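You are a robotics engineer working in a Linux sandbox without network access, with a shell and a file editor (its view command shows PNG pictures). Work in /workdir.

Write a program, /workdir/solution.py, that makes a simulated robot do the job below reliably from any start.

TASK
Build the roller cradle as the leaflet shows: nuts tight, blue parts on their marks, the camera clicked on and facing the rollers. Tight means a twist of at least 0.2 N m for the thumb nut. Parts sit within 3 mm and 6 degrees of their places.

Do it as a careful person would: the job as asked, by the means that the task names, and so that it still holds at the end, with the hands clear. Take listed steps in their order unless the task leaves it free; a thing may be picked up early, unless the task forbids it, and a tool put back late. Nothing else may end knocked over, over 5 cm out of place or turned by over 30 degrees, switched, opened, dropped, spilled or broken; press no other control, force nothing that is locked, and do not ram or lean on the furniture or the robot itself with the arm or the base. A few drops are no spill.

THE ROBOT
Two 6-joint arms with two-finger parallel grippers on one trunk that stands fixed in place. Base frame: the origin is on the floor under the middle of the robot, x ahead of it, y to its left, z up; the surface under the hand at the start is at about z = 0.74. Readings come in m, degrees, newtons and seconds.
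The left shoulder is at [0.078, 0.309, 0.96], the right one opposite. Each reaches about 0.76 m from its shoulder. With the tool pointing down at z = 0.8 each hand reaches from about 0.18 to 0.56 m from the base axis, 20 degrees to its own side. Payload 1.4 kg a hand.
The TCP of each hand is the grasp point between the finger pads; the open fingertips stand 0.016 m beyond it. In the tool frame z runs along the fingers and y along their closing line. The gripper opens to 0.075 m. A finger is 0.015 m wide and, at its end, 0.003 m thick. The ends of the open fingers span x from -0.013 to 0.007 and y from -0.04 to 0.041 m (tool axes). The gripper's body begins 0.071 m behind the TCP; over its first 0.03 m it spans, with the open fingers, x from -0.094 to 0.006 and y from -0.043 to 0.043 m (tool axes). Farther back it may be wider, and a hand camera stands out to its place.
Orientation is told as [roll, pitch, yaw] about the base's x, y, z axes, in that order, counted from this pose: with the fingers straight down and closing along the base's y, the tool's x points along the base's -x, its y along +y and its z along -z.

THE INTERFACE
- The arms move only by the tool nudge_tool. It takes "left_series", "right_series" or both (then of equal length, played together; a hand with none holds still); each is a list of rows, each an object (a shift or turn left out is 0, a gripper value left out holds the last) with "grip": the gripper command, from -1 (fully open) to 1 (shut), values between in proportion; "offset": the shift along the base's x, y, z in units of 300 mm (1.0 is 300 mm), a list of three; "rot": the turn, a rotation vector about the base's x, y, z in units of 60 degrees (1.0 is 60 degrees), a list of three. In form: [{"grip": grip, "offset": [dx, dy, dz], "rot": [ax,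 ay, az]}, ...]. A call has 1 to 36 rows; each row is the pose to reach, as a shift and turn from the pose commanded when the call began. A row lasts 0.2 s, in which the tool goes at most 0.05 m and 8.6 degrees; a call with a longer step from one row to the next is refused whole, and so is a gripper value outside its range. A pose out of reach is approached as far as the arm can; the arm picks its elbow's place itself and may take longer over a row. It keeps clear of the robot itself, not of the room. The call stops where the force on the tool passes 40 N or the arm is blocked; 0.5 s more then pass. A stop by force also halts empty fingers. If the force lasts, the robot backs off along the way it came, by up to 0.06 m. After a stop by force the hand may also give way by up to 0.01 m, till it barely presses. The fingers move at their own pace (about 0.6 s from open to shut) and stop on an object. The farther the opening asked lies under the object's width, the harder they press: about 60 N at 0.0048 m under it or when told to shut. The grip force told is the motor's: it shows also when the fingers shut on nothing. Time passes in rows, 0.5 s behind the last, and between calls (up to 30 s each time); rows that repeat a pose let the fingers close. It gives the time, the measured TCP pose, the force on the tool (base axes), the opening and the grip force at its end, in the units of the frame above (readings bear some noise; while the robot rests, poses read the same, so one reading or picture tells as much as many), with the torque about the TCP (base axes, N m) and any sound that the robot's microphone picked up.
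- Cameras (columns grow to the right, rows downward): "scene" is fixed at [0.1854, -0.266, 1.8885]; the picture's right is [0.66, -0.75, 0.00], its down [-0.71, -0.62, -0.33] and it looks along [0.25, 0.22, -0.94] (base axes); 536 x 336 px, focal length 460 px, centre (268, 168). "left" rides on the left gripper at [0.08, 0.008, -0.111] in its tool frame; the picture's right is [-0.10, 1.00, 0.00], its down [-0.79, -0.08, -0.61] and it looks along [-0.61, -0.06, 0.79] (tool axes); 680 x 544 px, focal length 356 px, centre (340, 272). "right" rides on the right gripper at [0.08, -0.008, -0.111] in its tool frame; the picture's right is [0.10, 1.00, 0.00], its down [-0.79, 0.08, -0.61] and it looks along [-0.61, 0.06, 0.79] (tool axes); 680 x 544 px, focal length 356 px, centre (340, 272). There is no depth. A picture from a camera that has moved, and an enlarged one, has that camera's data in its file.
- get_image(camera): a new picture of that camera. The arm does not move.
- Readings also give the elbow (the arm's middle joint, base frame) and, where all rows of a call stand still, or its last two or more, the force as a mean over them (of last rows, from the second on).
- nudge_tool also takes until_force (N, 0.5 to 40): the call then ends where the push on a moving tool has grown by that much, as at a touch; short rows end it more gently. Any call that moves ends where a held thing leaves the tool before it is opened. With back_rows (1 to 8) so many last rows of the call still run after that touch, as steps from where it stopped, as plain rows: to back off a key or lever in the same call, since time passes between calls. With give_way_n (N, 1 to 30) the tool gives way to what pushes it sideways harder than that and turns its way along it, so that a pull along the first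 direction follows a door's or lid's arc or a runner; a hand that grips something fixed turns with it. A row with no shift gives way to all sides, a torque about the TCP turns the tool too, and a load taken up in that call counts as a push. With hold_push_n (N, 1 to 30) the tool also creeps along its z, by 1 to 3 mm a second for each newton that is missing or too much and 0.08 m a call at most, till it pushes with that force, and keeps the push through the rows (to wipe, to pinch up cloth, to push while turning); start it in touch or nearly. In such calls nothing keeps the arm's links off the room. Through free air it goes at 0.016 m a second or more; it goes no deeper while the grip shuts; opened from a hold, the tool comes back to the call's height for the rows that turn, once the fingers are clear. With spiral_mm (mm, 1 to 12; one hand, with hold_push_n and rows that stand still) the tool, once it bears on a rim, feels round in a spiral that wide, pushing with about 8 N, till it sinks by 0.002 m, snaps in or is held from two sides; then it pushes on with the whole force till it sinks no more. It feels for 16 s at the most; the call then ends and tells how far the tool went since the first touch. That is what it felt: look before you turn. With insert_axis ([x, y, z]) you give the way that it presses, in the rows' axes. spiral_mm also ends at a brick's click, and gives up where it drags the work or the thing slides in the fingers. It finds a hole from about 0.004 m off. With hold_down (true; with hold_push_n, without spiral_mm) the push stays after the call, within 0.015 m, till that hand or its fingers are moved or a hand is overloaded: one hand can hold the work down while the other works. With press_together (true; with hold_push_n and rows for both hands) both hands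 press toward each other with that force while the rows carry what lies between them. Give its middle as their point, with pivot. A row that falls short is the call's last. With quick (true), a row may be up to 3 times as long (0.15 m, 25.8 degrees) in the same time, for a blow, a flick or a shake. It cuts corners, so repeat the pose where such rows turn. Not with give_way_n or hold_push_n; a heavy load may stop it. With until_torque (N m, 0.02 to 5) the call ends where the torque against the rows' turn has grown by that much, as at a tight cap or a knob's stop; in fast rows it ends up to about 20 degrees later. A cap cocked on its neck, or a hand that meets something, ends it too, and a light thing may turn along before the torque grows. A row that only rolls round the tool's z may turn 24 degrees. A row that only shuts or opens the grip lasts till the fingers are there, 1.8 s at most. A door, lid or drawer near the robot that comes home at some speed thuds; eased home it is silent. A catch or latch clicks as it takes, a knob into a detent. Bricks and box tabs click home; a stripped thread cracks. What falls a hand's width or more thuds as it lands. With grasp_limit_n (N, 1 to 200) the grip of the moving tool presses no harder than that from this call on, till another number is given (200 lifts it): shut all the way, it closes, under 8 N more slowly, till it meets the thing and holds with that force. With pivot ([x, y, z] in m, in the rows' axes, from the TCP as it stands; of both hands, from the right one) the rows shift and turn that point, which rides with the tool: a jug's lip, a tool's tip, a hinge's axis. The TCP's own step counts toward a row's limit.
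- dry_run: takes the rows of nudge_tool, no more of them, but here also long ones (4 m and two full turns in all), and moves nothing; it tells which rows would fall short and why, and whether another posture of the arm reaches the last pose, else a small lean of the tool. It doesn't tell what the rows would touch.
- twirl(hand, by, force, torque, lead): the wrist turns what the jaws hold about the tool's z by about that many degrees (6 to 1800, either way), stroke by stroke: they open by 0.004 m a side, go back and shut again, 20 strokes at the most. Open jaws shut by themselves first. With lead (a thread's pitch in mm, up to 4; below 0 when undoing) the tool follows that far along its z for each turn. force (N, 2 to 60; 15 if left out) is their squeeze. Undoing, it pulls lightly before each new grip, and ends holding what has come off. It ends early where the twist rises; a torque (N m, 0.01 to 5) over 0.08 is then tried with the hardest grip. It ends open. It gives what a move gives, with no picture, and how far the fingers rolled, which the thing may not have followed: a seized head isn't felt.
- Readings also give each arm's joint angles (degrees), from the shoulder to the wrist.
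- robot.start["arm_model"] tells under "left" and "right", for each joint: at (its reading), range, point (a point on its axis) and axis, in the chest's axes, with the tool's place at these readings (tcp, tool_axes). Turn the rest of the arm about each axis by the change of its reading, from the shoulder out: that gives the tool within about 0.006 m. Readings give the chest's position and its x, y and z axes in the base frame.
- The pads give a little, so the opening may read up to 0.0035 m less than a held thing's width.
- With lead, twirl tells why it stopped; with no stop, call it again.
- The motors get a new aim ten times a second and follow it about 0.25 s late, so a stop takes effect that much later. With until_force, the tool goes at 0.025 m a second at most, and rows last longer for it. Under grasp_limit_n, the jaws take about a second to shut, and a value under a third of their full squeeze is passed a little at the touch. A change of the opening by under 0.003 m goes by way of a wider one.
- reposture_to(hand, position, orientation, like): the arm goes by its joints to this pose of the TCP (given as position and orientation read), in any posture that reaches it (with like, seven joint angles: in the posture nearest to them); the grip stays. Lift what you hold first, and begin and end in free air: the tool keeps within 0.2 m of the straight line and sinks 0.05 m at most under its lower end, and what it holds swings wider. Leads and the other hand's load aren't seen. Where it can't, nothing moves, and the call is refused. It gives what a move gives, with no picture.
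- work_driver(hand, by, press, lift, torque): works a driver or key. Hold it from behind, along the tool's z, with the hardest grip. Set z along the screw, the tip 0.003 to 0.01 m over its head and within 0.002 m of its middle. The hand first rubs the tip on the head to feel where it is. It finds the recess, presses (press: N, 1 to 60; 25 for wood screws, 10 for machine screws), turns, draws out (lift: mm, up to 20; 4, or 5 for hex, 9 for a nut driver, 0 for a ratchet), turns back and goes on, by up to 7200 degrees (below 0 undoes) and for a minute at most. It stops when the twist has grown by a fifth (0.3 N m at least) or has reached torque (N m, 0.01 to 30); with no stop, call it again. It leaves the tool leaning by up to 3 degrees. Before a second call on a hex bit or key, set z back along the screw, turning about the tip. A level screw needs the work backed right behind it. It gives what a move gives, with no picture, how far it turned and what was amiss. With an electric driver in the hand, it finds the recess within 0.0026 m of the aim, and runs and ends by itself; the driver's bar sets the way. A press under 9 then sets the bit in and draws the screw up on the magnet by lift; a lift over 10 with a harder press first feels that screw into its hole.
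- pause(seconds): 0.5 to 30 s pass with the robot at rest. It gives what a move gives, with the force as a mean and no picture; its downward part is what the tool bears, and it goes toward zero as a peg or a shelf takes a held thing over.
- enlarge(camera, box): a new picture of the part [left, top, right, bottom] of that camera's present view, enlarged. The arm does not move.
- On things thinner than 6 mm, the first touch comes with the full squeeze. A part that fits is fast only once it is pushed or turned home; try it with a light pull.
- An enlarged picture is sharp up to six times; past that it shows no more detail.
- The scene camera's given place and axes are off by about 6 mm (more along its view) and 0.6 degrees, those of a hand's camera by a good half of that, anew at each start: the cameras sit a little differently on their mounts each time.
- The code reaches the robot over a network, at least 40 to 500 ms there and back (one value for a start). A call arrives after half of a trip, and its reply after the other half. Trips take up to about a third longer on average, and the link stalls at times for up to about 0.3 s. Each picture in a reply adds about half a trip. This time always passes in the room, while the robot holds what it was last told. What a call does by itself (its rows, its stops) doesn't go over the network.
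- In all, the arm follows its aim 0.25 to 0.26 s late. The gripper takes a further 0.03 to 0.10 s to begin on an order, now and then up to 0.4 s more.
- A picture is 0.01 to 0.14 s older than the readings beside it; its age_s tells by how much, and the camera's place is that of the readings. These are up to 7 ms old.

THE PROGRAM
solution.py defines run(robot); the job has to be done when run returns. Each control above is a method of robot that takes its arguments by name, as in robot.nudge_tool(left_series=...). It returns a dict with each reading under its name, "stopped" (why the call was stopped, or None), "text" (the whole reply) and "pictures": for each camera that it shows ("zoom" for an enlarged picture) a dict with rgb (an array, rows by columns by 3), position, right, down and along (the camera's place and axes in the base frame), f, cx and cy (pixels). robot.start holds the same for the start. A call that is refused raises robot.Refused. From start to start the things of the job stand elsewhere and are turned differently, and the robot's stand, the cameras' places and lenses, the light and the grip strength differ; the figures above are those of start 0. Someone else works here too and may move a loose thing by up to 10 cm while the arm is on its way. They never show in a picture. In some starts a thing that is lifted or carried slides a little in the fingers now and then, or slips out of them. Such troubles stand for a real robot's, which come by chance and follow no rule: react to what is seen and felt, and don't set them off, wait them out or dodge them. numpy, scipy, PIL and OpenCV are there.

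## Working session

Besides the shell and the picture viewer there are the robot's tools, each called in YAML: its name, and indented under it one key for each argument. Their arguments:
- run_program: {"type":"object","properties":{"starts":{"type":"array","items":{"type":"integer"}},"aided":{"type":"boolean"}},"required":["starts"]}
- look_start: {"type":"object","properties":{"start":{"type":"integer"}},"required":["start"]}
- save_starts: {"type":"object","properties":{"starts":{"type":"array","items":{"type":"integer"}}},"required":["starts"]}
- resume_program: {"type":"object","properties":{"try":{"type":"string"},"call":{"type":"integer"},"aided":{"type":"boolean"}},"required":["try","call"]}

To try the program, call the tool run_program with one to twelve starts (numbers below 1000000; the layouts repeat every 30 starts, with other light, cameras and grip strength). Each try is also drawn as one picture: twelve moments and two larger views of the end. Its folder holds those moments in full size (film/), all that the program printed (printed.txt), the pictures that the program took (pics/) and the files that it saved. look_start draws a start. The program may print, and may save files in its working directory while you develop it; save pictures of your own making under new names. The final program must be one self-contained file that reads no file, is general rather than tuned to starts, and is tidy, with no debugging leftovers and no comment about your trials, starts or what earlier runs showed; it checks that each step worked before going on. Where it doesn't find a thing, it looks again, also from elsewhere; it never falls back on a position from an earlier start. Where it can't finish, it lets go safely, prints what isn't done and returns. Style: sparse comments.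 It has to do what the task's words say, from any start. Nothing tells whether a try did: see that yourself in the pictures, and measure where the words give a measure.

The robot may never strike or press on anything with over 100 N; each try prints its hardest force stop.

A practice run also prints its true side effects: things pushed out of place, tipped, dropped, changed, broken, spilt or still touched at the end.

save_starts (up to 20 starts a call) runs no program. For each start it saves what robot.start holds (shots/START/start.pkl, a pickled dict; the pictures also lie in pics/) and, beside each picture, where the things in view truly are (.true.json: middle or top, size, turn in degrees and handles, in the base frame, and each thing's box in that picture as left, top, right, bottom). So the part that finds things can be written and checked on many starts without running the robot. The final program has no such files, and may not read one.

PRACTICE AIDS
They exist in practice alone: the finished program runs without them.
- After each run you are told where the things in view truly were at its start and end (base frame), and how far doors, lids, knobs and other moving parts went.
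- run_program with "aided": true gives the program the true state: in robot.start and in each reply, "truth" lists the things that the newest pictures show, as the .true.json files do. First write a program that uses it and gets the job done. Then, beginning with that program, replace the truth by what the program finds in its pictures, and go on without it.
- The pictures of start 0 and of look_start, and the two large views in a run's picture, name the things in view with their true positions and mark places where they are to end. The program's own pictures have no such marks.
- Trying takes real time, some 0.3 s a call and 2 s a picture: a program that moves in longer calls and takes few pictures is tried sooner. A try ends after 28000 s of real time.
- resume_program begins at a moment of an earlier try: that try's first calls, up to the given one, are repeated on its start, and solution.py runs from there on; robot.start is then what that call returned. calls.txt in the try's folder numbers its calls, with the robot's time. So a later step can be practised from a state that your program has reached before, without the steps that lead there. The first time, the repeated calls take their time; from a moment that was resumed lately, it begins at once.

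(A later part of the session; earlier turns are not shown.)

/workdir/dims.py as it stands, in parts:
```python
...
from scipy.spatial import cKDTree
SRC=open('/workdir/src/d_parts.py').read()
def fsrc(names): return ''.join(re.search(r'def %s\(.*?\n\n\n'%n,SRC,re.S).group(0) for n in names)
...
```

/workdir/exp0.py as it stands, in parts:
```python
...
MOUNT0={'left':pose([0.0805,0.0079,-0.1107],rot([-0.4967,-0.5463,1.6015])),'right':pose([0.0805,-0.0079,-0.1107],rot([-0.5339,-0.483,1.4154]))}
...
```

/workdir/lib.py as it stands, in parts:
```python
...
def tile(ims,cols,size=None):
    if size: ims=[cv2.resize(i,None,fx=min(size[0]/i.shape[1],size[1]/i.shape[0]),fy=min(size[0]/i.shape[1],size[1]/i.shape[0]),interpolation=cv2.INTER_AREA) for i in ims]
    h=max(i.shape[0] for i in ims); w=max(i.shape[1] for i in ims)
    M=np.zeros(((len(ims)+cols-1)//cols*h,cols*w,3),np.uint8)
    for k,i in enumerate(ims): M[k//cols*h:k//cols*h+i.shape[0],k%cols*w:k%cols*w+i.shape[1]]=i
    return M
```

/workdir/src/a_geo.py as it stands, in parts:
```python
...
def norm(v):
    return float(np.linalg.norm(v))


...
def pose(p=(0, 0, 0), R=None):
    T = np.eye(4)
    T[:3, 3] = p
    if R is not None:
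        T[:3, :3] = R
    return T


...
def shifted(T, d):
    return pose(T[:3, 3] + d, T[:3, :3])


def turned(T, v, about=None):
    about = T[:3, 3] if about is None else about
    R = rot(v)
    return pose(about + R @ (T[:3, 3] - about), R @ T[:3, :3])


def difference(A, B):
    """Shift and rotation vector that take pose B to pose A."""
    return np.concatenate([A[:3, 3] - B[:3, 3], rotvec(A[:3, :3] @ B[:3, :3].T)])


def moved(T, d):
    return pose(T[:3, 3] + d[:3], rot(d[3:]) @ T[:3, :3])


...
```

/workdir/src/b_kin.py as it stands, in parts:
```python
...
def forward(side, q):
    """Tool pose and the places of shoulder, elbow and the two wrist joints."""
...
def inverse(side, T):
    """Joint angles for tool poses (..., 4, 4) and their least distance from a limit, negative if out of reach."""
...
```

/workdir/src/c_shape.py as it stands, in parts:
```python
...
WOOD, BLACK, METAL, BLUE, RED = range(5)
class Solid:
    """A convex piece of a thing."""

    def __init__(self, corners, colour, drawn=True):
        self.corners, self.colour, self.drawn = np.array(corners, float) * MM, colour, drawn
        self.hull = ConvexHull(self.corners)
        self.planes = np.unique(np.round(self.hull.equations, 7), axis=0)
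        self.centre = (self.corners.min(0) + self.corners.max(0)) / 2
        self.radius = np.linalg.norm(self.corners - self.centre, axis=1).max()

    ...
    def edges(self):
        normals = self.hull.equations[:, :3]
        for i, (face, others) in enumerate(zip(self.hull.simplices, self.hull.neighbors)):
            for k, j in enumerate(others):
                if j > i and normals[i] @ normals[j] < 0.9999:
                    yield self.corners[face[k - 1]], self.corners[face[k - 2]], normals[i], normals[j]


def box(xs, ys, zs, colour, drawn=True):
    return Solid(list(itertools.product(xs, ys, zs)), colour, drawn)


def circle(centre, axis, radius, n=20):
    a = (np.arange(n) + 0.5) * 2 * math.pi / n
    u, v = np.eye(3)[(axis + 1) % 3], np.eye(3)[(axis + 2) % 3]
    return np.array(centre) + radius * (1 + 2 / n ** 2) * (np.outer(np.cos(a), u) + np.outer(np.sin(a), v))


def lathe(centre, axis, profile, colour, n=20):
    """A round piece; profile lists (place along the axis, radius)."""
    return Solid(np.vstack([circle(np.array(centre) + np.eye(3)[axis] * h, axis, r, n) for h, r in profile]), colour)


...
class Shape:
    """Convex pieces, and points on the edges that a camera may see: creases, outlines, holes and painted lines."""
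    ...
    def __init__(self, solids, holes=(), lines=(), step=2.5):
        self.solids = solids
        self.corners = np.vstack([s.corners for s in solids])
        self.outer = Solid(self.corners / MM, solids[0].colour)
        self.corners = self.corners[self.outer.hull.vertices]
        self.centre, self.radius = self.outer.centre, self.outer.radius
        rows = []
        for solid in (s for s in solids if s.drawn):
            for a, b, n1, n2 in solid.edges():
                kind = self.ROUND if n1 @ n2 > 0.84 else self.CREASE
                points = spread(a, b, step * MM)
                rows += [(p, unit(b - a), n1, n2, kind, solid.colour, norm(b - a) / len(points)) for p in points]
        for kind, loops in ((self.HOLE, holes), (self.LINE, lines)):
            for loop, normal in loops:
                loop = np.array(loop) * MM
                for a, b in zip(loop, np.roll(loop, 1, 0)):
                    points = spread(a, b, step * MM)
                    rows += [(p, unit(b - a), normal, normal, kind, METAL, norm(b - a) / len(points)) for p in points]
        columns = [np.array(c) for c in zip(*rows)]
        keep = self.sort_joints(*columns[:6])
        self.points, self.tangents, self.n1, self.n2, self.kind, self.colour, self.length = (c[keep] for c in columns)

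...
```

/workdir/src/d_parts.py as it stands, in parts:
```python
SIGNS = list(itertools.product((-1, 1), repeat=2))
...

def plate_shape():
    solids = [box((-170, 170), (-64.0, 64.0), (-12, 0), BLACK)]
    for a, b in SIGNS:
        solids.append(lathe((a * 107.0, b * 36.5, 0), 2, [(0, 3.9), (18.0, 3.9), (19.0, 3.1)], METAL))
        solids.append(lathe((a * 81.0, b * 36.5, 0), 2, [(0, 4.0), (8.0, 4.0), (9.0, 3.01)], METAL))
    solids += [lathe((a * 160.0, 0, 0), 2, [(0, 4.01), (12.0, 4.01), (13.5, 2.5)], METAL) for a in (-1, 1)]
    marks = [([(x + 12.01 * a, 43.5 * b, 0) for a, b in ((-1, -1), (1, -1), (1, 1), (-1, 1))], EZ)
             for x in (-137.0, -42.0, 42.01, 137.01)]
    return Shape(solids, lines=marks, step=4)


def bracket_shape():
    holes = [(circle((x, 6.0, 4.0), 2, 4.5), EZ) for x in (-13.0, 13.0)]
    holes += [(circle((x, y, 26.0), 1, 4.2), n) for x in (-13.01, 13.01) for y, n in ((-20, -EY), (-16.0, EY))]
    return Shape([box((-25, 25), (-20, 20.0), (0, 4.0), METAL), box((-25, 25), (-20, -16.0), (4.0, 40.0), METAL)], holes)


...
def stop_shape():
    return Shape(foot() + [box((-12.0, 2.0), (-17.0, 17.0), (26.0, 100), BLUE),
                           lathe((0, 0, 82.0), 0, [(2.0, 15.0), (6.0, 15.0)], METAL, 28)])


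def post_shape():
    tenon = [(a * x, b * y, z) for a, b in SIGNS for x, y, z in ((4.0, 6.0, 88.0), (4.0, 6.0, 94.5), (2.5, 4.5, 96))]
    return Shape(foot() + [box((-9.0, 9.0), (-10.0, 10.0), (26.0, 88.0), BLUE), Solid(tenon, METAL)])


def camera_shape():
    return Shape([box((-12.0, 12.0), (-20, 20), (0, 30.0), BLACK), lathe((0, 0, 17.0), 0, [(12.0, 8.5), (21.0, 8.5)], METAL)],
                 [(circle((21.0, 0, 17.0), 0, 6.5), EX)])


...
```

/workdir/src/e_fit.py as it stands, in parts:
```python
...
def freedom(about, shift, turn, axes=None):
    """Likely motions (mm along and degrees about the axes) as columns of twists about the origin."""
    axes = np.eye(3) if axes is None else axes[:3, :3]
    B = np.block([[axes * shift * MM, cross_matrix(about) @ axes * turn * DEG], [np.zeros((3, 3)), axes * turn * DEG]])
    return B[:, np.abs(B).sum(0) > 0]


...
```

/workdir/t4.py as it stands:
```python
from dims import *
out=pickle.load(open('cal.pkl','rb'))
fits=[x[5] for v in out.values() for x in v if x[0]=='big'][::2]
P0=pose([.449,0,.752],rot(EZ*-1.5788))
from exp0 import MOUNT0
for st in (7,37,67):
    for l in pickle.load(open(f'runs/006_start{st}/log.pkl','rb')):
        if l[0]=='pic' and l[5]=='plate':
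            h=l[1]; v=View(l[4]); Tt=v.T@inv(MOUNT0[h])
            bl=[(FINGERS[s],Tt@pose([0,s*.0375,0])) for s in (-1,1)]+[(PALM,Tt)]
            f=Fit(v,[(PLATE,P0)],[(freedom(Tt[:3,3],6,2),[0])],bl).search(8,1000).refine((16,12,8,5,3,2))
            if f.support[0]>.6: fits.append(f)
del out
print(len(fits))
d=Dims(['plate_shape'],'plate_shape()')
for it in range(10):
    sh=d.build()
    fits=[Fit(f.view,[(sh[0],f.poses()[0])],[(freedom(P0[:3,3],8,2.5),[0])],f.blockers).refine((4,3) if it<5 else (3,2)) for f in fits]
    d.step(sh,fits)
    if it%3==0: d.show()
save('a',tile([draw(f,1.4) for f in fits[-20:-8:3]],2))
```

View /workdir/v/a.png

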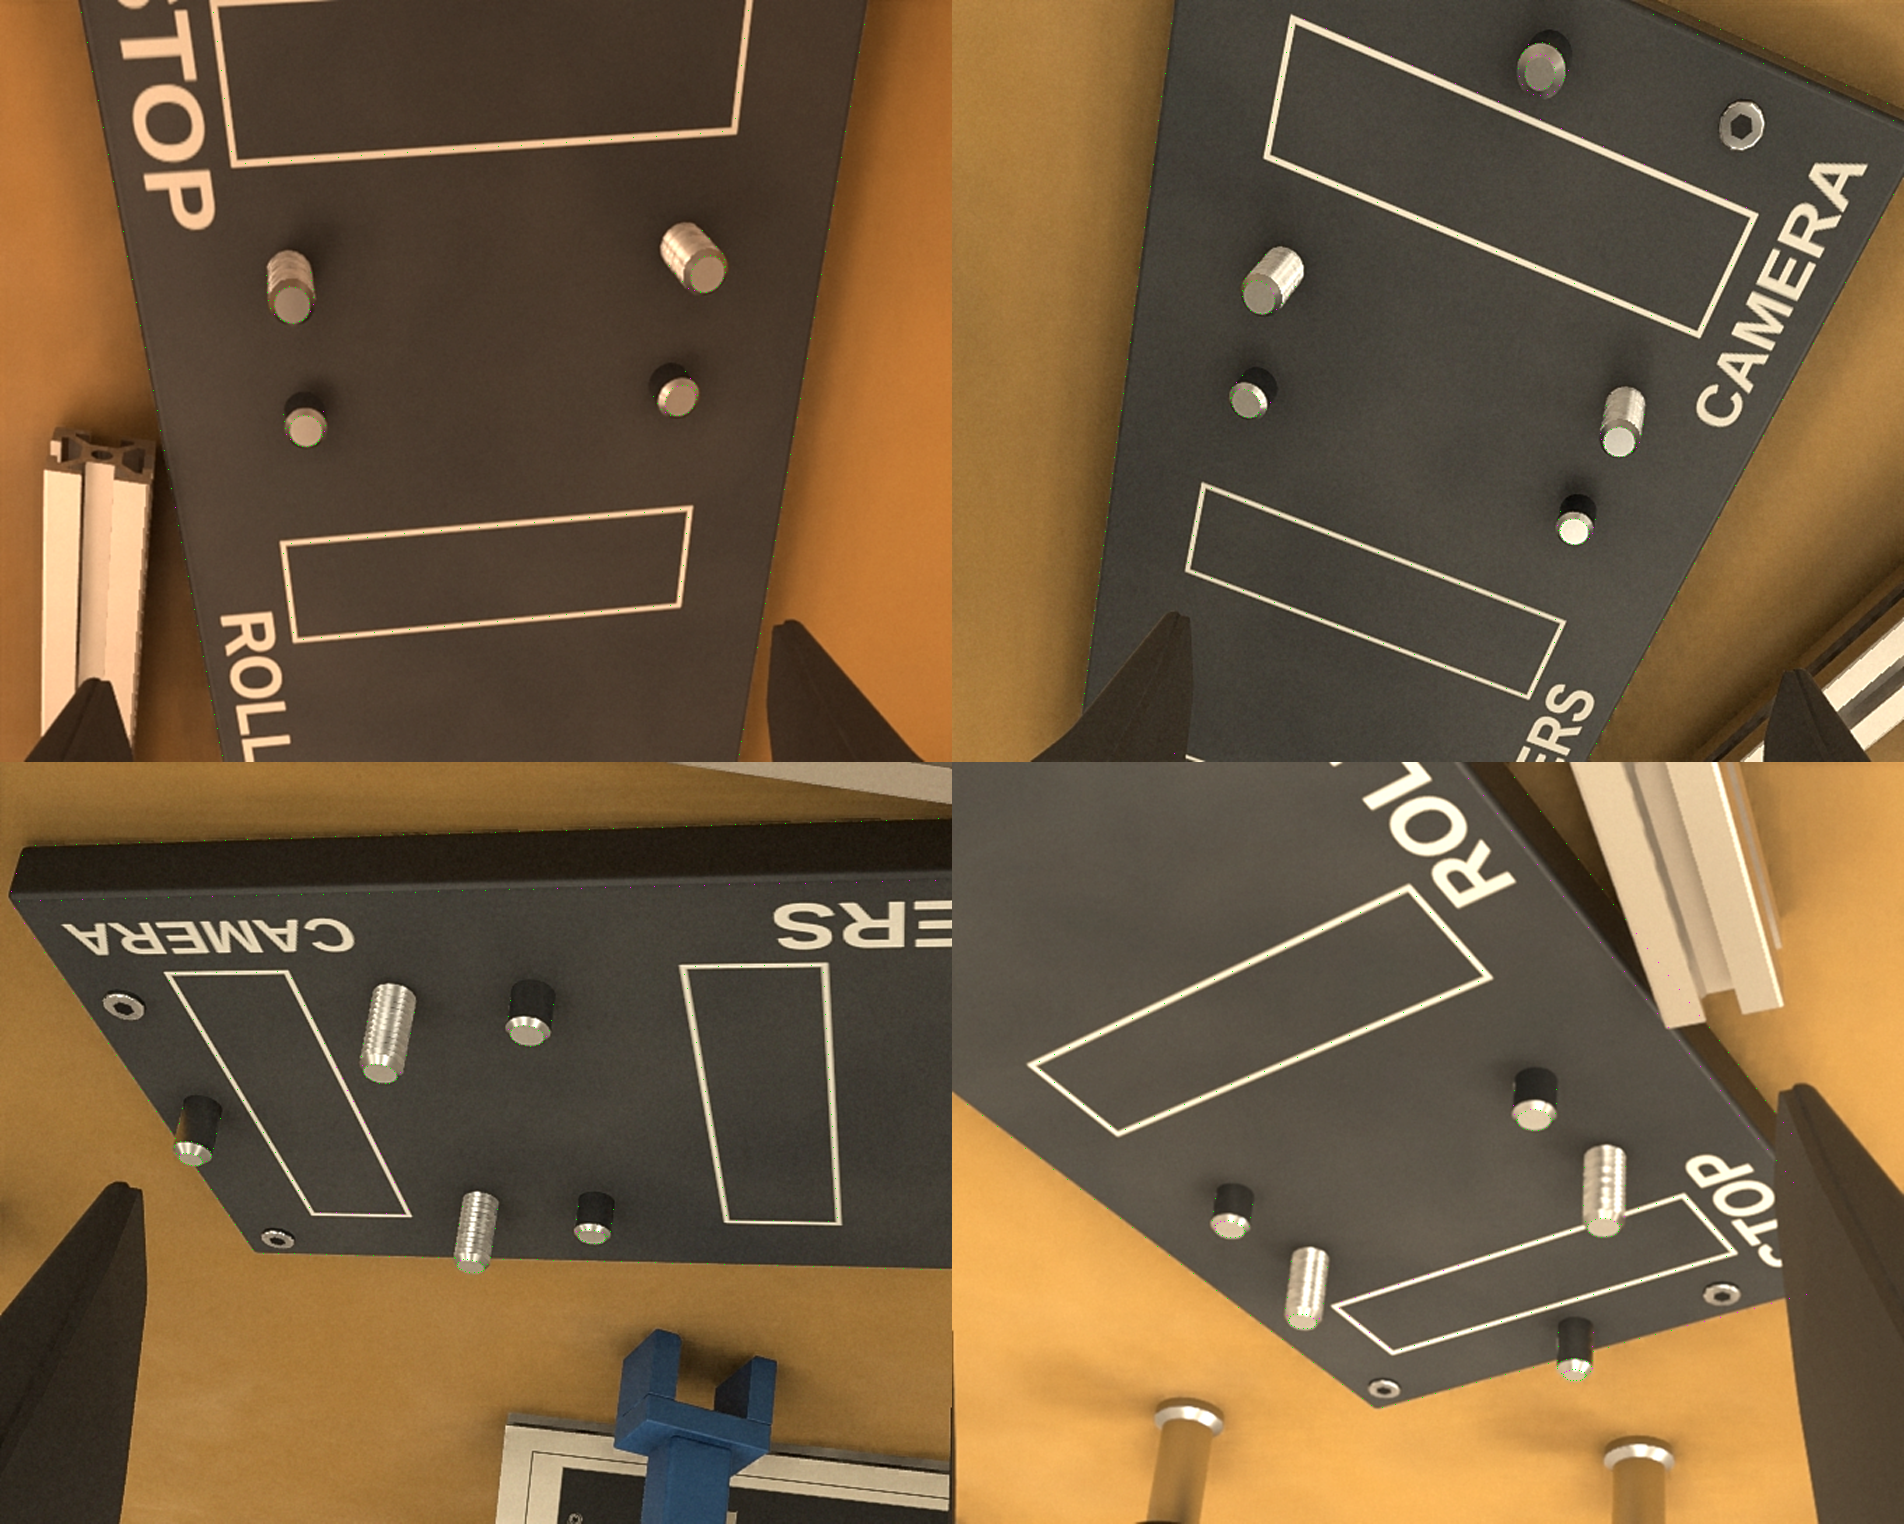

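```bash
cd /workdir && python3 - <<'EOF'
s=open('src/d_parts.py').read()
a=s.index('def plate_shape'); b=s.index('def bracket_shape')
s=s[:a]+'''def plate_shape():
    solids = [box((-171.3, 171.3), (-64.3, 64.3), (-11.9, 0), BLACK)]
    for a, b in SIGNS:
        solids.append(lathe((a * 108, b * 36.4, 0), 2, [(0, 3.95), (14.5, 3.95), (17.0, 3.05)], METAL))
        solids.append(lathe((a * 82, b * 36.4, 0), 2, [(0, 3.9), (7.2, 3.9), (9.0, 3.05)], METAL))
    solids += [lathe((a * 159.8, 0, 0), 2, [(0, 3.9), (11.0, 3.9), (13.0, 2.5)], METAL) for a in (-1, 1)]
    marks = [([(x + 11.91 * a, 43.8 * b, 0.15) for a, b in ((-1, -1), (1, -1), (1, 1), (-1, 1))], EZ)
             for x in (-138.15, -42.05, 42.05, 138.15)]
    return Shape(solids, lines=marks, step=4)


'''+s[b:]
open('src/d_parts.py','w').write(s)
EOF
python3 t3.py >/dev/null; python3 t4.py | tail -1; cat > t5.py <<'EOF'
from lib import *
from exp0 import MOUNT0
from scipy.optimize import least_squares
out=pickle.load(open('cal.pkl','rb'))
P0=pose([.449,0,.752],rot(EZ*-1.5788))
def grav(h,q):
    T,j=forward(h,q); M=[(1.0,(j[0]+j[1])/2),(1.0,(j[1]+j[2])/2),(.5,j[2]),(.4,j[3]),(.8,j[3]+T[:3,2]*.07)]
    def U(q):
        T,j=forward(h,q); return 9.8*(1.0*(j[0]+j[1])/2+1.0*(j[1]+j[2])/2+.5*j[2]+.4*j[3]+.8*(j[3]+T[:3,2]*.07))[2]
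    return np.array([-(U(q+e*1e-5)-U(q))/1e-5 for e in np.eye(6)])
np.set_printoptions(precision=2)
for st in (7,37,67):
  D={h:[(inverse(h,x[2])[0],inverse(h,x[1])[0],x[3],x[0]) for x in out[st,h]] for h in ('left','right')}
  G={h:[grav(h,d[0]) for d in D[h]] for h in D}
  for use in ('o','ogb','ogbcl'):
    def res(p,raw=False):
        R=[]; Pw=moved(P0,np.array([p[0]*MM,p[1]*MM,0,0,0,p[2]*DEG]))@inv(P0)
        for k,h in enumerate(D):
            a=p[3+k*36:39+k*36]
            for (q,qc,Tc,tag),g in zip(D[h],G[h]):
                qq=q+(a[:6]+('g' in use)*a[12:18]*g+('l' in use)*a[30:36]*np.tanh(g/.05))*DEG+('c' in use)*a[24:30]*(qc-q)
                T=forward(h,qq)[0]@moved(MOUNT0[h],a[6:12]*[MM,MM,MM,DEG,DEG,DEG])
                if 'b' in use: T=shifted(turned(T,a[21:24]*DEG,ARM_BASE[h]),a[18:21]*MM)
                R.append(difference(Pw@Tc@inv(MOUNT0[h]),T@inv(MOUNT0[h]))/[MM,MM,MM,DEG,DEG,DEG])
        R=np.array(R)
        if raw: return R
        return np.r_[(R/[.4,.4,.4,.1,.1,.1]).ravel(),p/np.r_[20,20,2,np.tile([3]*6+[3]*3+[.4]*3+[1]*6+[5]*3+[1]*3+[.5]*6+[.5]*6,2)]]
    r=least_squares(res,np.zeros(75),max_nfev=4); R=res(r.x,True); big=np.array([d[3]=='big' for h in D for d in D[h]])
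    print(st,use,'rms',R[big].std(0),'plate',r.x[:3])
    if use!='ogb':
      for k in range(2):
        a=r.x[3+k*36:39+k*36]; print('    off',a[:6],'mount',a[6:12],*(['\n     g',a[12:18],'base',a[18:24],'c',a[24:30],'l',a[30:]] if use!='o' else []))
EOF
python3 t5.py
```

```text
plate_shape() rms 0.37 171.3->171.83(0.02); 64.3->64.79(0.02); 11.9->10.32(0.02); 36.4->36.42(0.01); 3.95->3.96(0.01); 14.5->14.37(0.15); 17.0->17.90(0.02); 3.05->3.07(0.01); 3.9->3.92(0.01); 7.2->7.51(0.10); 9.0->9.93(0.02); 159.8->159.85(0.02); 11.0->11.96(0.04); 13.0->13.93(0.04); 2.5->2.44(0.03); 11.91->11.83(0.01); 43.8->43.82(0.01); 0.15->1.19(0.01); 138.15->138.12(0.02); 42.05->42.04(0.01)
7 o rms [1.57 1.84 1.64 0.26 0.4  0.21] plate [ 2.66 -0.82 -0.33]
    off [-0.34 -1.28  2.36 -2.85 -0.79 -0.41] mount [ 2.34  0.02  0.86  0.18 -0.68 -0.13]
    off [ 0.35 -0.44  1.27 -1.62 -1.13 -1.26] mount [-0.87 -1.05  0.3   0.04 -0.57  1.13]
7 ogb rms [1.4  1.65 1.47 0.23 0.27 0.18] plate [ 1.87 -0.67 -0.3 ]
7 ogbcl rms [1.28 1.51 1.28 0.23 0.27 0.17] plate [ 1.77 -0.59 -0.23]
    off [-0.14 -1.06  0.19 -3.54 -1.07 -0.58] mount [ 1.82 -0.11  0.65  0.24 -0.38 -0.08] 
     g [ 0.    0.07  0.54 -0.45  0.2  -0.  ] base [-1.29  0.67 -0.88 -0.02 -0.71 -0.14] c [0.15 0.04 0.03 0.   0.02 0.02] l [-0.   -1.04  0.19 -0.16  0.14  0.  ]
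    off [ 0.13 -0.33  0.18 -1.76 -0.43 -1.39] mount [-1.24 -1.16  0.16  0.04 -0.45  1.26] 
     g [ 0.    0.05  0.24 -0.3  -0.02 -0.  ] base [-0.48 -0.08 -0.25 -0.46 -0.85  0.13] c [-0.42 -0.08 -0.05  0.1  -0.06 -0.12] l [ 0.   -0.32  0.18 -0.13  0.01  0.  ]
37 o rms [1.54 1.8  1.73 0.26 0.25 0.17] plate [ 3.18 -0.62  0.11]
    off [-0.01 -0.48  1.78 -3.25 -1.1  -0.61] mount [-0.54 -0.21  1.29  0.32 -1.03 -0.2 ]
    off [ 0.3  -1.38  0.88 -0.53 -0.98 -0.51] mount [ 0.93 -0.16 -0.91  0.24 -0.11 -0.27]
37 ogb rms [1.26 1.66 0.88 0.2  0.21 0.16] plate [ 2.29 -0.45  0.05]
37 ogbcl rms [1.15 1.42 0.78 0.21 0.21 0.14] plate [ 2.12 -0.56  0.04]
    off [ 0.02 -0.88  0.24 -3.44 -1.18 -0.61] mount [-1.37 -0.31  1.12  0.34 -0.83 -0.12] 
     g [-0.    0.11  0.29 -0.46 -0.    0.  ] base [-1.4   0.63 -0.94 -0.   -0.22  0.02] c [-0.53 -0.04 -0.08 -0.09 -0.17 -0.11] l [ 0.   -0.83  0.23  0.01 -0.01  0.  ]
    off [ 0.08 -0.57  0.05 -0.91 -0.08 -0.56] mount [ 0.97 -0.27 -0.67  0.27 -0.07 -0.1 ] 
     g [ 0.    0.11  0.18  0.46  0.16 -0.  ] base [-0.72 -0.06  0.05 -0.07 -1.66  0.09] c [-0.22 -0.04 -0.03 -0.15 -0.08 -0.05] l [ 0.   -0.54  0.05  0.16  0.26  0.  ]
67 o rms [1.44 1.76 1.75 0.25 0.24 0.21] plate [ 3.01 -1.13  0.17]
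    off [-0.1  -1.71  1.89 -2.34 -0.94 -0.37] mount [ 2.08  0.09  0.25 -0.04 -0.25 -0.26]
    off [ 0.24 -0.13  0.8  -1.49 -0.94 -0.36] mount [-2.6   0.22  0.25  0.17 -0.57 -0.46]
67 ogb rms [1.33 1.51 1.08 0.22 0.18 0.19] plate [ 2.18 -0.87  0.17]
67 ogbcl rms [1.03 1.34 0.81 0.22 0.17 0.16] plate [ 2.22 -0.79  0.27]
    off [ 0.   -1.25  0.17 -2.75 -1.33 -0.44] mount [ 1.54  0.03  0.12 -0.01  0.04 -0.26] 
     g [ 0.    0.14  0.35 -0.01  0.35 -0.  ] base [-1.58  0.78 -0.66 -0.23 -1.09  0.01] c [-0.34  0.01 -0.04 -0.14 -0.13 -0.12] l [ 0.   -1.2   0.16  0.03  0.26  0.  ]
    off [ 0.13 -0.04  0.14 -1.62 -0.27 -0.47] mount [-2.68  0.14  0.17  0.2  -0.43 -0.38] 
     g [-0.    0.04  0.12 -0.11 -0.07  0.  ] base [-0.64  0.01 -0.28 -0.36 -0.84  0.14] c [-0.8  -0.06 -0.02  0.08 -0.14 -0.23] l [ 0.   -0.04  0.14  0.01  0.    0.  ]
```

```bash
cd /workdir && python3 - <<'EOF'
s=open('src/c_shape.py').read()
s=s.replace('''def circle(''','''def soft_box(xs, ys, zs, radius, colour):
    """A box with rounded edges."""
    sides = np.sort([xs, ys, zs]) + (radius, -radius)
    return Solid([sides[range(3), k] + (2 * np.array(k) - 1) * radius * (0.414 + 0.586 * axis)
                  for k in itertools.product((0, 1), repeat=3) for axis in np.eye(3)], colour, soft=True)


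def circle(''')
s=s.replace('''drawn=True):
        self.corners, self.colour, self.drawn = np.array(corners, float) * MM, colour, drawn''','''drawn=True, soft=False):
        self.corners, self.colour, self.drawn, self.soft = np.array(corners, float) * MM, colour, drawn, soft''')
s=s.replace("self.ROUND if n1 @ n2 > 0.84 else","self.ROUND if solid.soft or n1 @ n2 > 0.84 else")
open('src/c_shape.py','w').write(s)
s=open('src/d_parts.py').read()
s=s.replace("box((-171.3, 171.3), (-64.3, 64.3), (-11.9, 0), BLACK)","soft_box((-172.0, 172.0), (-65.0, 65.0), (-12, 0), 2.0, BLACK)")
s=s.replace("box((-12.0, 2.0), (-17.0, 17.0), (26.0, 100), BLUE)","soft_box((-12.01, 2.0), (-17.0, 17.0), (24, 100), 1.51, BLUE)")
s=s.replace("box((-9.0, 9.0), (-10.0, 10.0), (26.0, 88.0), BLUE)","soft_box((-9.0, 9.0), (-10.0, 10.0), (24, 88.0), 1.51, BLUE)")
s=s.replace("box((-12.0, 12.0), (-20, 20), (0, 30.0), BLACK)","soft_box((-12.0, 12.0), (-20.0, 20.0), (0, 30.0), 2.5, BLACK)")
open('src/d_parts.py','w').write(s)
EOF
python3 t3.py >/dev/null; python3 t4.py | tail -1; cat > t6.py <<'EOF'
from lib import *
from exp0 import MOUNT0
out=pickle.load(open('cal.pkl','rb'))
np.set_printoptions(precision=2)
E=[]
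for k,v in out.items():
    s=[x for x in v if x[0]!='big']
    e=np.array([inverse(k[1],x[3]@inv(MOUNT0[k[1]]))[0]-inverse(k[1],x[2])[0] for x in s])/DEG
    d=np.array([difference(x[3]@inv(MOUNT0[k[1]]),x[2])[:3] for x in s])/MM
    E.append(e-e.mean(0)); print(k,d.std(0),e.std(0),[round(((e[3*j]-e[3*j+1])[j]),2).item() for j in range(6)],[round(((e[3*j+2]-e[3*j+1])[j]),2).item() for j in range(6)])
    s=[x for x in v if x[0]=='big']
    q=np.array([inverse(k[1],x[2])[0] for x in s]); e=(np.array([inverse(k[1],x[3]@inv(MOUNT0[k[1]]))[0] for x in s])-q)/DEG
    if k[0]==37:
      for j in (0,4,5):
        o=np.argsort(q[:,j]); print('   ',j,' '.join('%d:%.1f'%(q[i,j]/DEG,e[i,j]) for i in o))
EOF
python3 t6.py
```

```text
plate_shape() rms 0.35 172.0->171.87(0.03); 65.0->64.85(0.02); 2.0->1.80(0.04); 36.4->36.41(0.01); 3.95->3.97(0.01); 14.5->13.43(0.15); 17.0->17.09(0.02); 3.05->3.07(0.01); 3.9->3.93(0.01); 7.2->6.59(0.10); 9.0->9.13(0.02); 159.8->159.84(0.02); 11.0->11.14(0.04); 13.0->13.10(0.04); 2.5->2.44(0.03); 11.91->11.83(0.01); 43.8->43.81(0.01); 0.15->0.38(0.01); 138.15->138.12(0.02); 42.05->42.04(0.01)
(7, 'left') [0.32 0.48 0.26] [0.08 0.1  0.17 0.12 0.04 0.04] [-0.11, -0.24, -0.5, -0.42, -0.16, -0.08] [-0.22, -0.25, -0.65, -0.19, -0.14, -0.09]
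(7, 'right') [0.42 0.6  0.25] [0.09 0.05 0.06 0.07 0.04 0.03] [-0.27, -0.02, -0.08, -0.21, -0.14, 0.02] [-0.32, -0.1, 0.04, -0.17, -0.1, -0.01]
(37, 'left') [0.28 0.3  0.32] [0.05 0.09 0.13 0.08 0.05 0.05] [-0.11, -0.14, -0.38, -0.17, -0.15, -0.17] [-0.19, -0.15, -0.34, -0.08, -0.12, -0.11]
    0 -51:-0.1 -51:-0.3 -47:-0.5 -45:-0.8 -43:-0.4 -37:-0.6 -36:0.1 -33:0.0 -31:0.4 -31:0.1 -30:-0.7 -30:-0.2 -30:-0.9 -30:-1.0 -30:-0.0 -28:-0.4 -22:-0.1 -21:-0.7 -21:-0.4 -17:0.2 -11:-0.3 -11:-0.2
    4 -20:-1.5 -19:-1.5 -15:-1.2 -14:-1.3 -14:-1.1 -12:-1.0 -9:-1.0 -8:-0.8 -4:-0.8 -4:-1.4 -3:-0.6 -3:-0.9 -1:-1.2 -1:-0.6 5:-1.0 5:-1.1 7:-0.9 9:-0.7 12:-0.8 13:-1.3 19:-0.8 22:-0.6
    5 -67:-0.5 -59:-1.0 -58:-0.6 -44:-0.7 -37:-1.0 -34:-0.9 -33:-0.9 -24:-0.9 -20:-1.1 -14:-1.0 -13:-0.7 0:-1.2 1:-1.3 10:-0.9 24:-0.9 29:-1.4 46:-1.4 51:-1.8 53:-1.6 57:-1.7 57:-1.2 59:-1.4
(37, 'right') [0.38 0.53 0.19] [0.08 0.05 0.07 0.06 0.04 0.04] [-0.27, -0.1, 0.15, -0.08, -0.12, -0.11] [-0.32, -0.12, 0.24, 0.05, -0.09, -0.13]
    0 21:1.0 22:0.7 24:0.7 26:0.7 28:0.6 28:0.6 29:0.9 30:1.0 31:0.6 32:0.6 32:0.8 33:1.5 34:0.7 34:0.7 41:1.4 41:1.1 42:0.9 43:1.8 47:1.3 49:1.3 50:1.5 51:2.4
    4 -19:-1.5 -19:-2.3 -17:-1.7 -17:-1.2 -16:-2.0 -11:-1.3 -5:-1.6 -5:-1.4 -4:-1.2 -3:-2.4 -2:-2.0 -2:-1.3 0:-1.3 0:-1.8 2:-1.3 5:-1.5 7:-1.5 7:-1.3 7:-1.6 7:-1.5 9:-1.5 13:-1.7
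    5 -65:-0.2 -65:-0.5 -52:-0.4 -44:-0.6 -41:-0.4 -38:-0.3 -36:-0.5 -20:-0.3 -19:0.6 -17:-0.5 -8:-0.2 -5:-0.2 4:0.5 5:0.5 21:0.6 22:-0.2 37:0.6 39:-0.1 57:1.6 70:-0.1 74:0.5 77:0.7
(67, 'left') [0.24 0.31 0.21] [0.05 0.08 0.14 0.09 0.06 0.05] [0.0, -0.05, -0.33, 0.06, -0.29, -0.12] [-0.1, -0.09, -0.27, 0.2, -0.25, -0.07]
(67, 'right') [0.33 0.51 0.43] [0.07 0.08 0.11 0.11 0.05 0.04] [-0.25, -0.12, 0.21, -0.3, -0.22, -0.11] [-0.3, -0.29, 0.22, -0.13, -0.15, -0.11]
```

```bash
cd /workdir && cat > t7.py <<'EOF'
from lib import *
out=pickle.load(open('cal.pkl','rb'))
np.set_printoptions(precision=3)
for k,v in out.items():
    H=np.eye(4)*1e-6; g=np.zeros(4)
    for x in v:
        f=x[5]; uv,n,r,tr,J=f.last; d=(uv-f.view.c); r2=(d*d).sum(1)/f.view.f**2
        Jt=np.stack([(d*n).sum(1)/100,n[:,0],n[:,1],(d*n).sum(1)*r2/100],1)
        w=tr*f.weight; A=np.linalg.inv(J.T@(J*w[:,None])+np.eye(J.shape[1])); C=Jt.T@(J*w[:,None])
        H+=Jt.T@(Jt*w[:,None])-C@A@C.T; g+=Jt.T@(w*r)
    print(k,np.linalg.solve(H,g),np.sqrt(np.diag(np.linalg.inv(H)))*.4)
EOF
python3 t7.py; cat > t5.py <<'EOF'
from lib import *
from exp0 import MOUNT0
out=pickle.load(open('cal.pkl','rb'))
P0=pose([.449,0,.752],rot(EZ*-1.5788))
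np.set_printoptions(precision=2)
U=np.array([MM]*3+[DEG]*3)
def cols(h,q,qc,qp):
    T,j=forward(h,q)
    J=np.array([difference(forward(h,q+e*1e-5)[0],T)/1e-5 for e in np.eye(6)]).T*DEG/U[:,None]
    def E(q):
        T,j=forward(h,q); return 9.8*(1.0*(j[0]+j[1])/2+1.0*(j[1]+j[2])/2+.5*j[2]+.4*j[3]+.8*(j[3]+T[:3,2]*.07+T[:3,0]*.01))[2]
    g=np.array([-(E(q+e*1e-5)-E(q))/1e-5 for e in np.eye(6)])
    def fr(about,s,t,ax=None):
        B=freedom(about,s,t,ax); B[:3]+=np.cross(B[3:].T,T[:3,3]).T; return B/U[:,None]
    C=T@MOUNT0[h]; Rz=rot(EZ*q[0])
    return {'off':J*2,'mount':fr(C[:3,3],3,.5,T),'plate':fr(P0[:3,3],np.array([8,8,1]),np.array([.01,.01,1])),'base':fr(ARM_BASE[h],3,.7),'grav':J*g*np.array([1,.2,.3,1,1,1]),
      'lash':J*np.sign(q-qp)*.2,'fric':J*(qc-q)/DEG*.3,'gain':J*(q-[0,.7,1.2,1,0,0])*1,'sin2':np.hstack([J*np.sin(2*q),J*np.cos(2*q)])*.3,'sin6':np.hstack([J*np.sin(6*q),J*np.cos(6*q)])*.3,'gsign':(J*np.tanh(g/.05)*.3)[:,3:],
      'links':np.hstack([fr(j[0],1,.3,Rz),fr(j[1],1,.3,Rz@rot(EY*q[1])),fr(j[2],1,.3,Rz@rot(EY*q[1:3].sum())),fr(j[3],1,.3,Rz@rot(EY*q[1:4].sum()))])}
DD={}
for k,v in out.items():
    h=k[1]; qs=[inverse(h,x[2])[0] for x in v]; 
    DD[k]=[(cols(h,qs[i],inverse(h,x[1])[0],qs[i-1]),difference(x[3]@inv(MOUNT0[h]),x[2])/U,x[0]) for i,x in enumerate(v) if i]
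W=1/np.array([.4,.4,.4,.1,.1,.1])
def loo(use,show=False):
    R=[]
    for k,D in DD.items():
        A=np.array([np.hstack([d[0][u] for u in use])*W[:,None] for d in D]); b=np.array([d[1]*W for d in D]); wt=np.array([1 if d[2]=='big' else .4 for d in D]); A*=wt[:,None,None]; b*=wt[:,None]
        H=np.einsum('nij,nik->jk',A,A)+np.eye(A.shape[2]); g=np.einsum('nij,ni->j',A,b)
        if show: 
            x=np.linalg.solve(H,g); o=np.cumsum([0]+[D[0][0][u].shape[1] for u in use]); print(k,*[f'{u} {x[a:c]}' for u,a,c in zip(use,o,o[1:]) if u in show])
        for i in range(len(D)):
            if wt[i]==1: R.append((b[i]-A[i]@np.linalg.solve(H-A[i].T@A[i],g-A[i].T@b[i]))/W)
    return np.sqrt((np.array(R)**2).mean(0))
use=['off','mount','plate']; print(loo(use))
rest=['base','grav','lash','fric','gain','sin2','sin6','gsign','links']
while rest:
    b=min(rest,key=lambda u:norm(loo(use+[u])*W)); use.append(b); rest.remove(b); print(b,loo(use))
loo(use[:7],use[1:2]+use[3:7])
EOF
python3 t5.py
```

```text
(7, 'left') [-0.954 -0.786 -2.56  -0.702] [0.068 0.098 0.23  0.037]
(7, 'right') [-0.483 -1.329  0.196 -0.379] [0.069 0.092 0.247 0.031]
(37, 'left') [-0.697 -0.396 -1.859 -0.415] [0.064 0.093 0.216 0.034]
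(37, 'right') [-0.438 -1.249 -0.174 -0.333] [0.069 0.093 0.247 0.032]
(67, 'left') [-0.767 -0.747 -2.165 -0.501] [0.068 0.099 0.23  0.038]
(67, 'right') [-0.477 -1.484 -0.194 -0.303] [0.068 0.088 0.246 0.031]
[0.66 0.97 1.35 0.17 0.12 0.16]
base [0.64 0.81 0.53 0.11 0.1  0.16]
lash [0.55 0.53 0.46 0.11 0.09 0.09]
grav [0.45 0.52 0.45 0.09 0.09 0.09]
fric [0.4  0.48 0.44 0.1  0.09 0.08]
links [0.39 0.5  0.44 0.1  0.09 0.08]
gsign [0.4  0.5  0.44 0.1  0.09 0.08]
gain [0.41 0.5  0.46 0.1  0.09 0.08]
sin2 [0.43 0.51 0.47 0.11 0.1  0.09]
sin6 [0.45 0.53 0.51 0.11 0.11 0.1 ]
(7, 'left') mount [ 1.08 -0.53  0.46 -0.12 -0.02  0.1 ] base [-0.43  0.3  -0.39  0.34 -1.7  -0.03] lash [-0.28 -0.01  0.03  0.08  0.02 -0.06] grav [0.   0.27 0.05 0.55 0.35 0.27] fric [-0.76 -0.1  -0.11 -0.1  -0.41 -0.3 ]
(7, 'right') mount [-1.17 -1.66  0.65 -0.35 -0.2   0.47] base [-0.22  0.06  0.24 -0.31 -2.29  0.01] lash [-0.55 -0.04  0.11  0.07 -0.11 -0.1 ] grav [ 0.    0.3   0.09  0.55  1.06 -0.16] fric [-0.43 -0.14 -0.13 -0.21 -0.27 -0.12]
(37, 'left') mount [-1.63 -0.27  1.75  0.69 -0.72 -0.05] base [-0.4   0.28  0.1   0.3  -1.43 -0.01] lash [-0.17 -0.03 -0.08  0.09 -0.08 -0.27] grav [ 0.    0.24 -0.16  0.61  0.41  0.55] fric [-1.38 -0.15 -0.13 -0.18 -0.41  0.02]
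(37, 'right') mount [ 0.73 -0.26 -2.09  0.12  0.08 -0.07] base [-0.21  0.04  0.69 -0.19 -2.19  0.  ] lash [-0.39 -0.07 -0.09 -0.08 -0.17 -0.01] grav [ 0.    0.27  0.08  0.52  1.26 -0.31] fric [-0.99 -0.03  0.18  0.14 -0.12 -0.35]
(67, 'left') mount [ 0.26  0.24 -1.09 -0.07  0.54 -0.15] base [-0.42  0.28 -0.49  0.34 -1.81 -0.02] lash [ 0.01 -0.02 -0.15  0.03 -0.08 -0.22] grav [ 0.    0.31 -0.2   0.76  0.69  1.  ] fric [-1.65 -0.1   0.02 -0.14 -0.32 -0.25]
(67, 'right') mount [-1.77  0.25  1.12  0.22 -0.15 -0.18] base [-0.23  0.05  0.5  -0.01 -2.5   0.02] lash [-0.45 -0.12 -0.1  -0.05 -0.07 -0.24] grav [ 0.    0.26 -0.3   0.75  1.4  -0.41] fric [-0.78 -0.08  0.    0.07 -0.41 -0.14]
```

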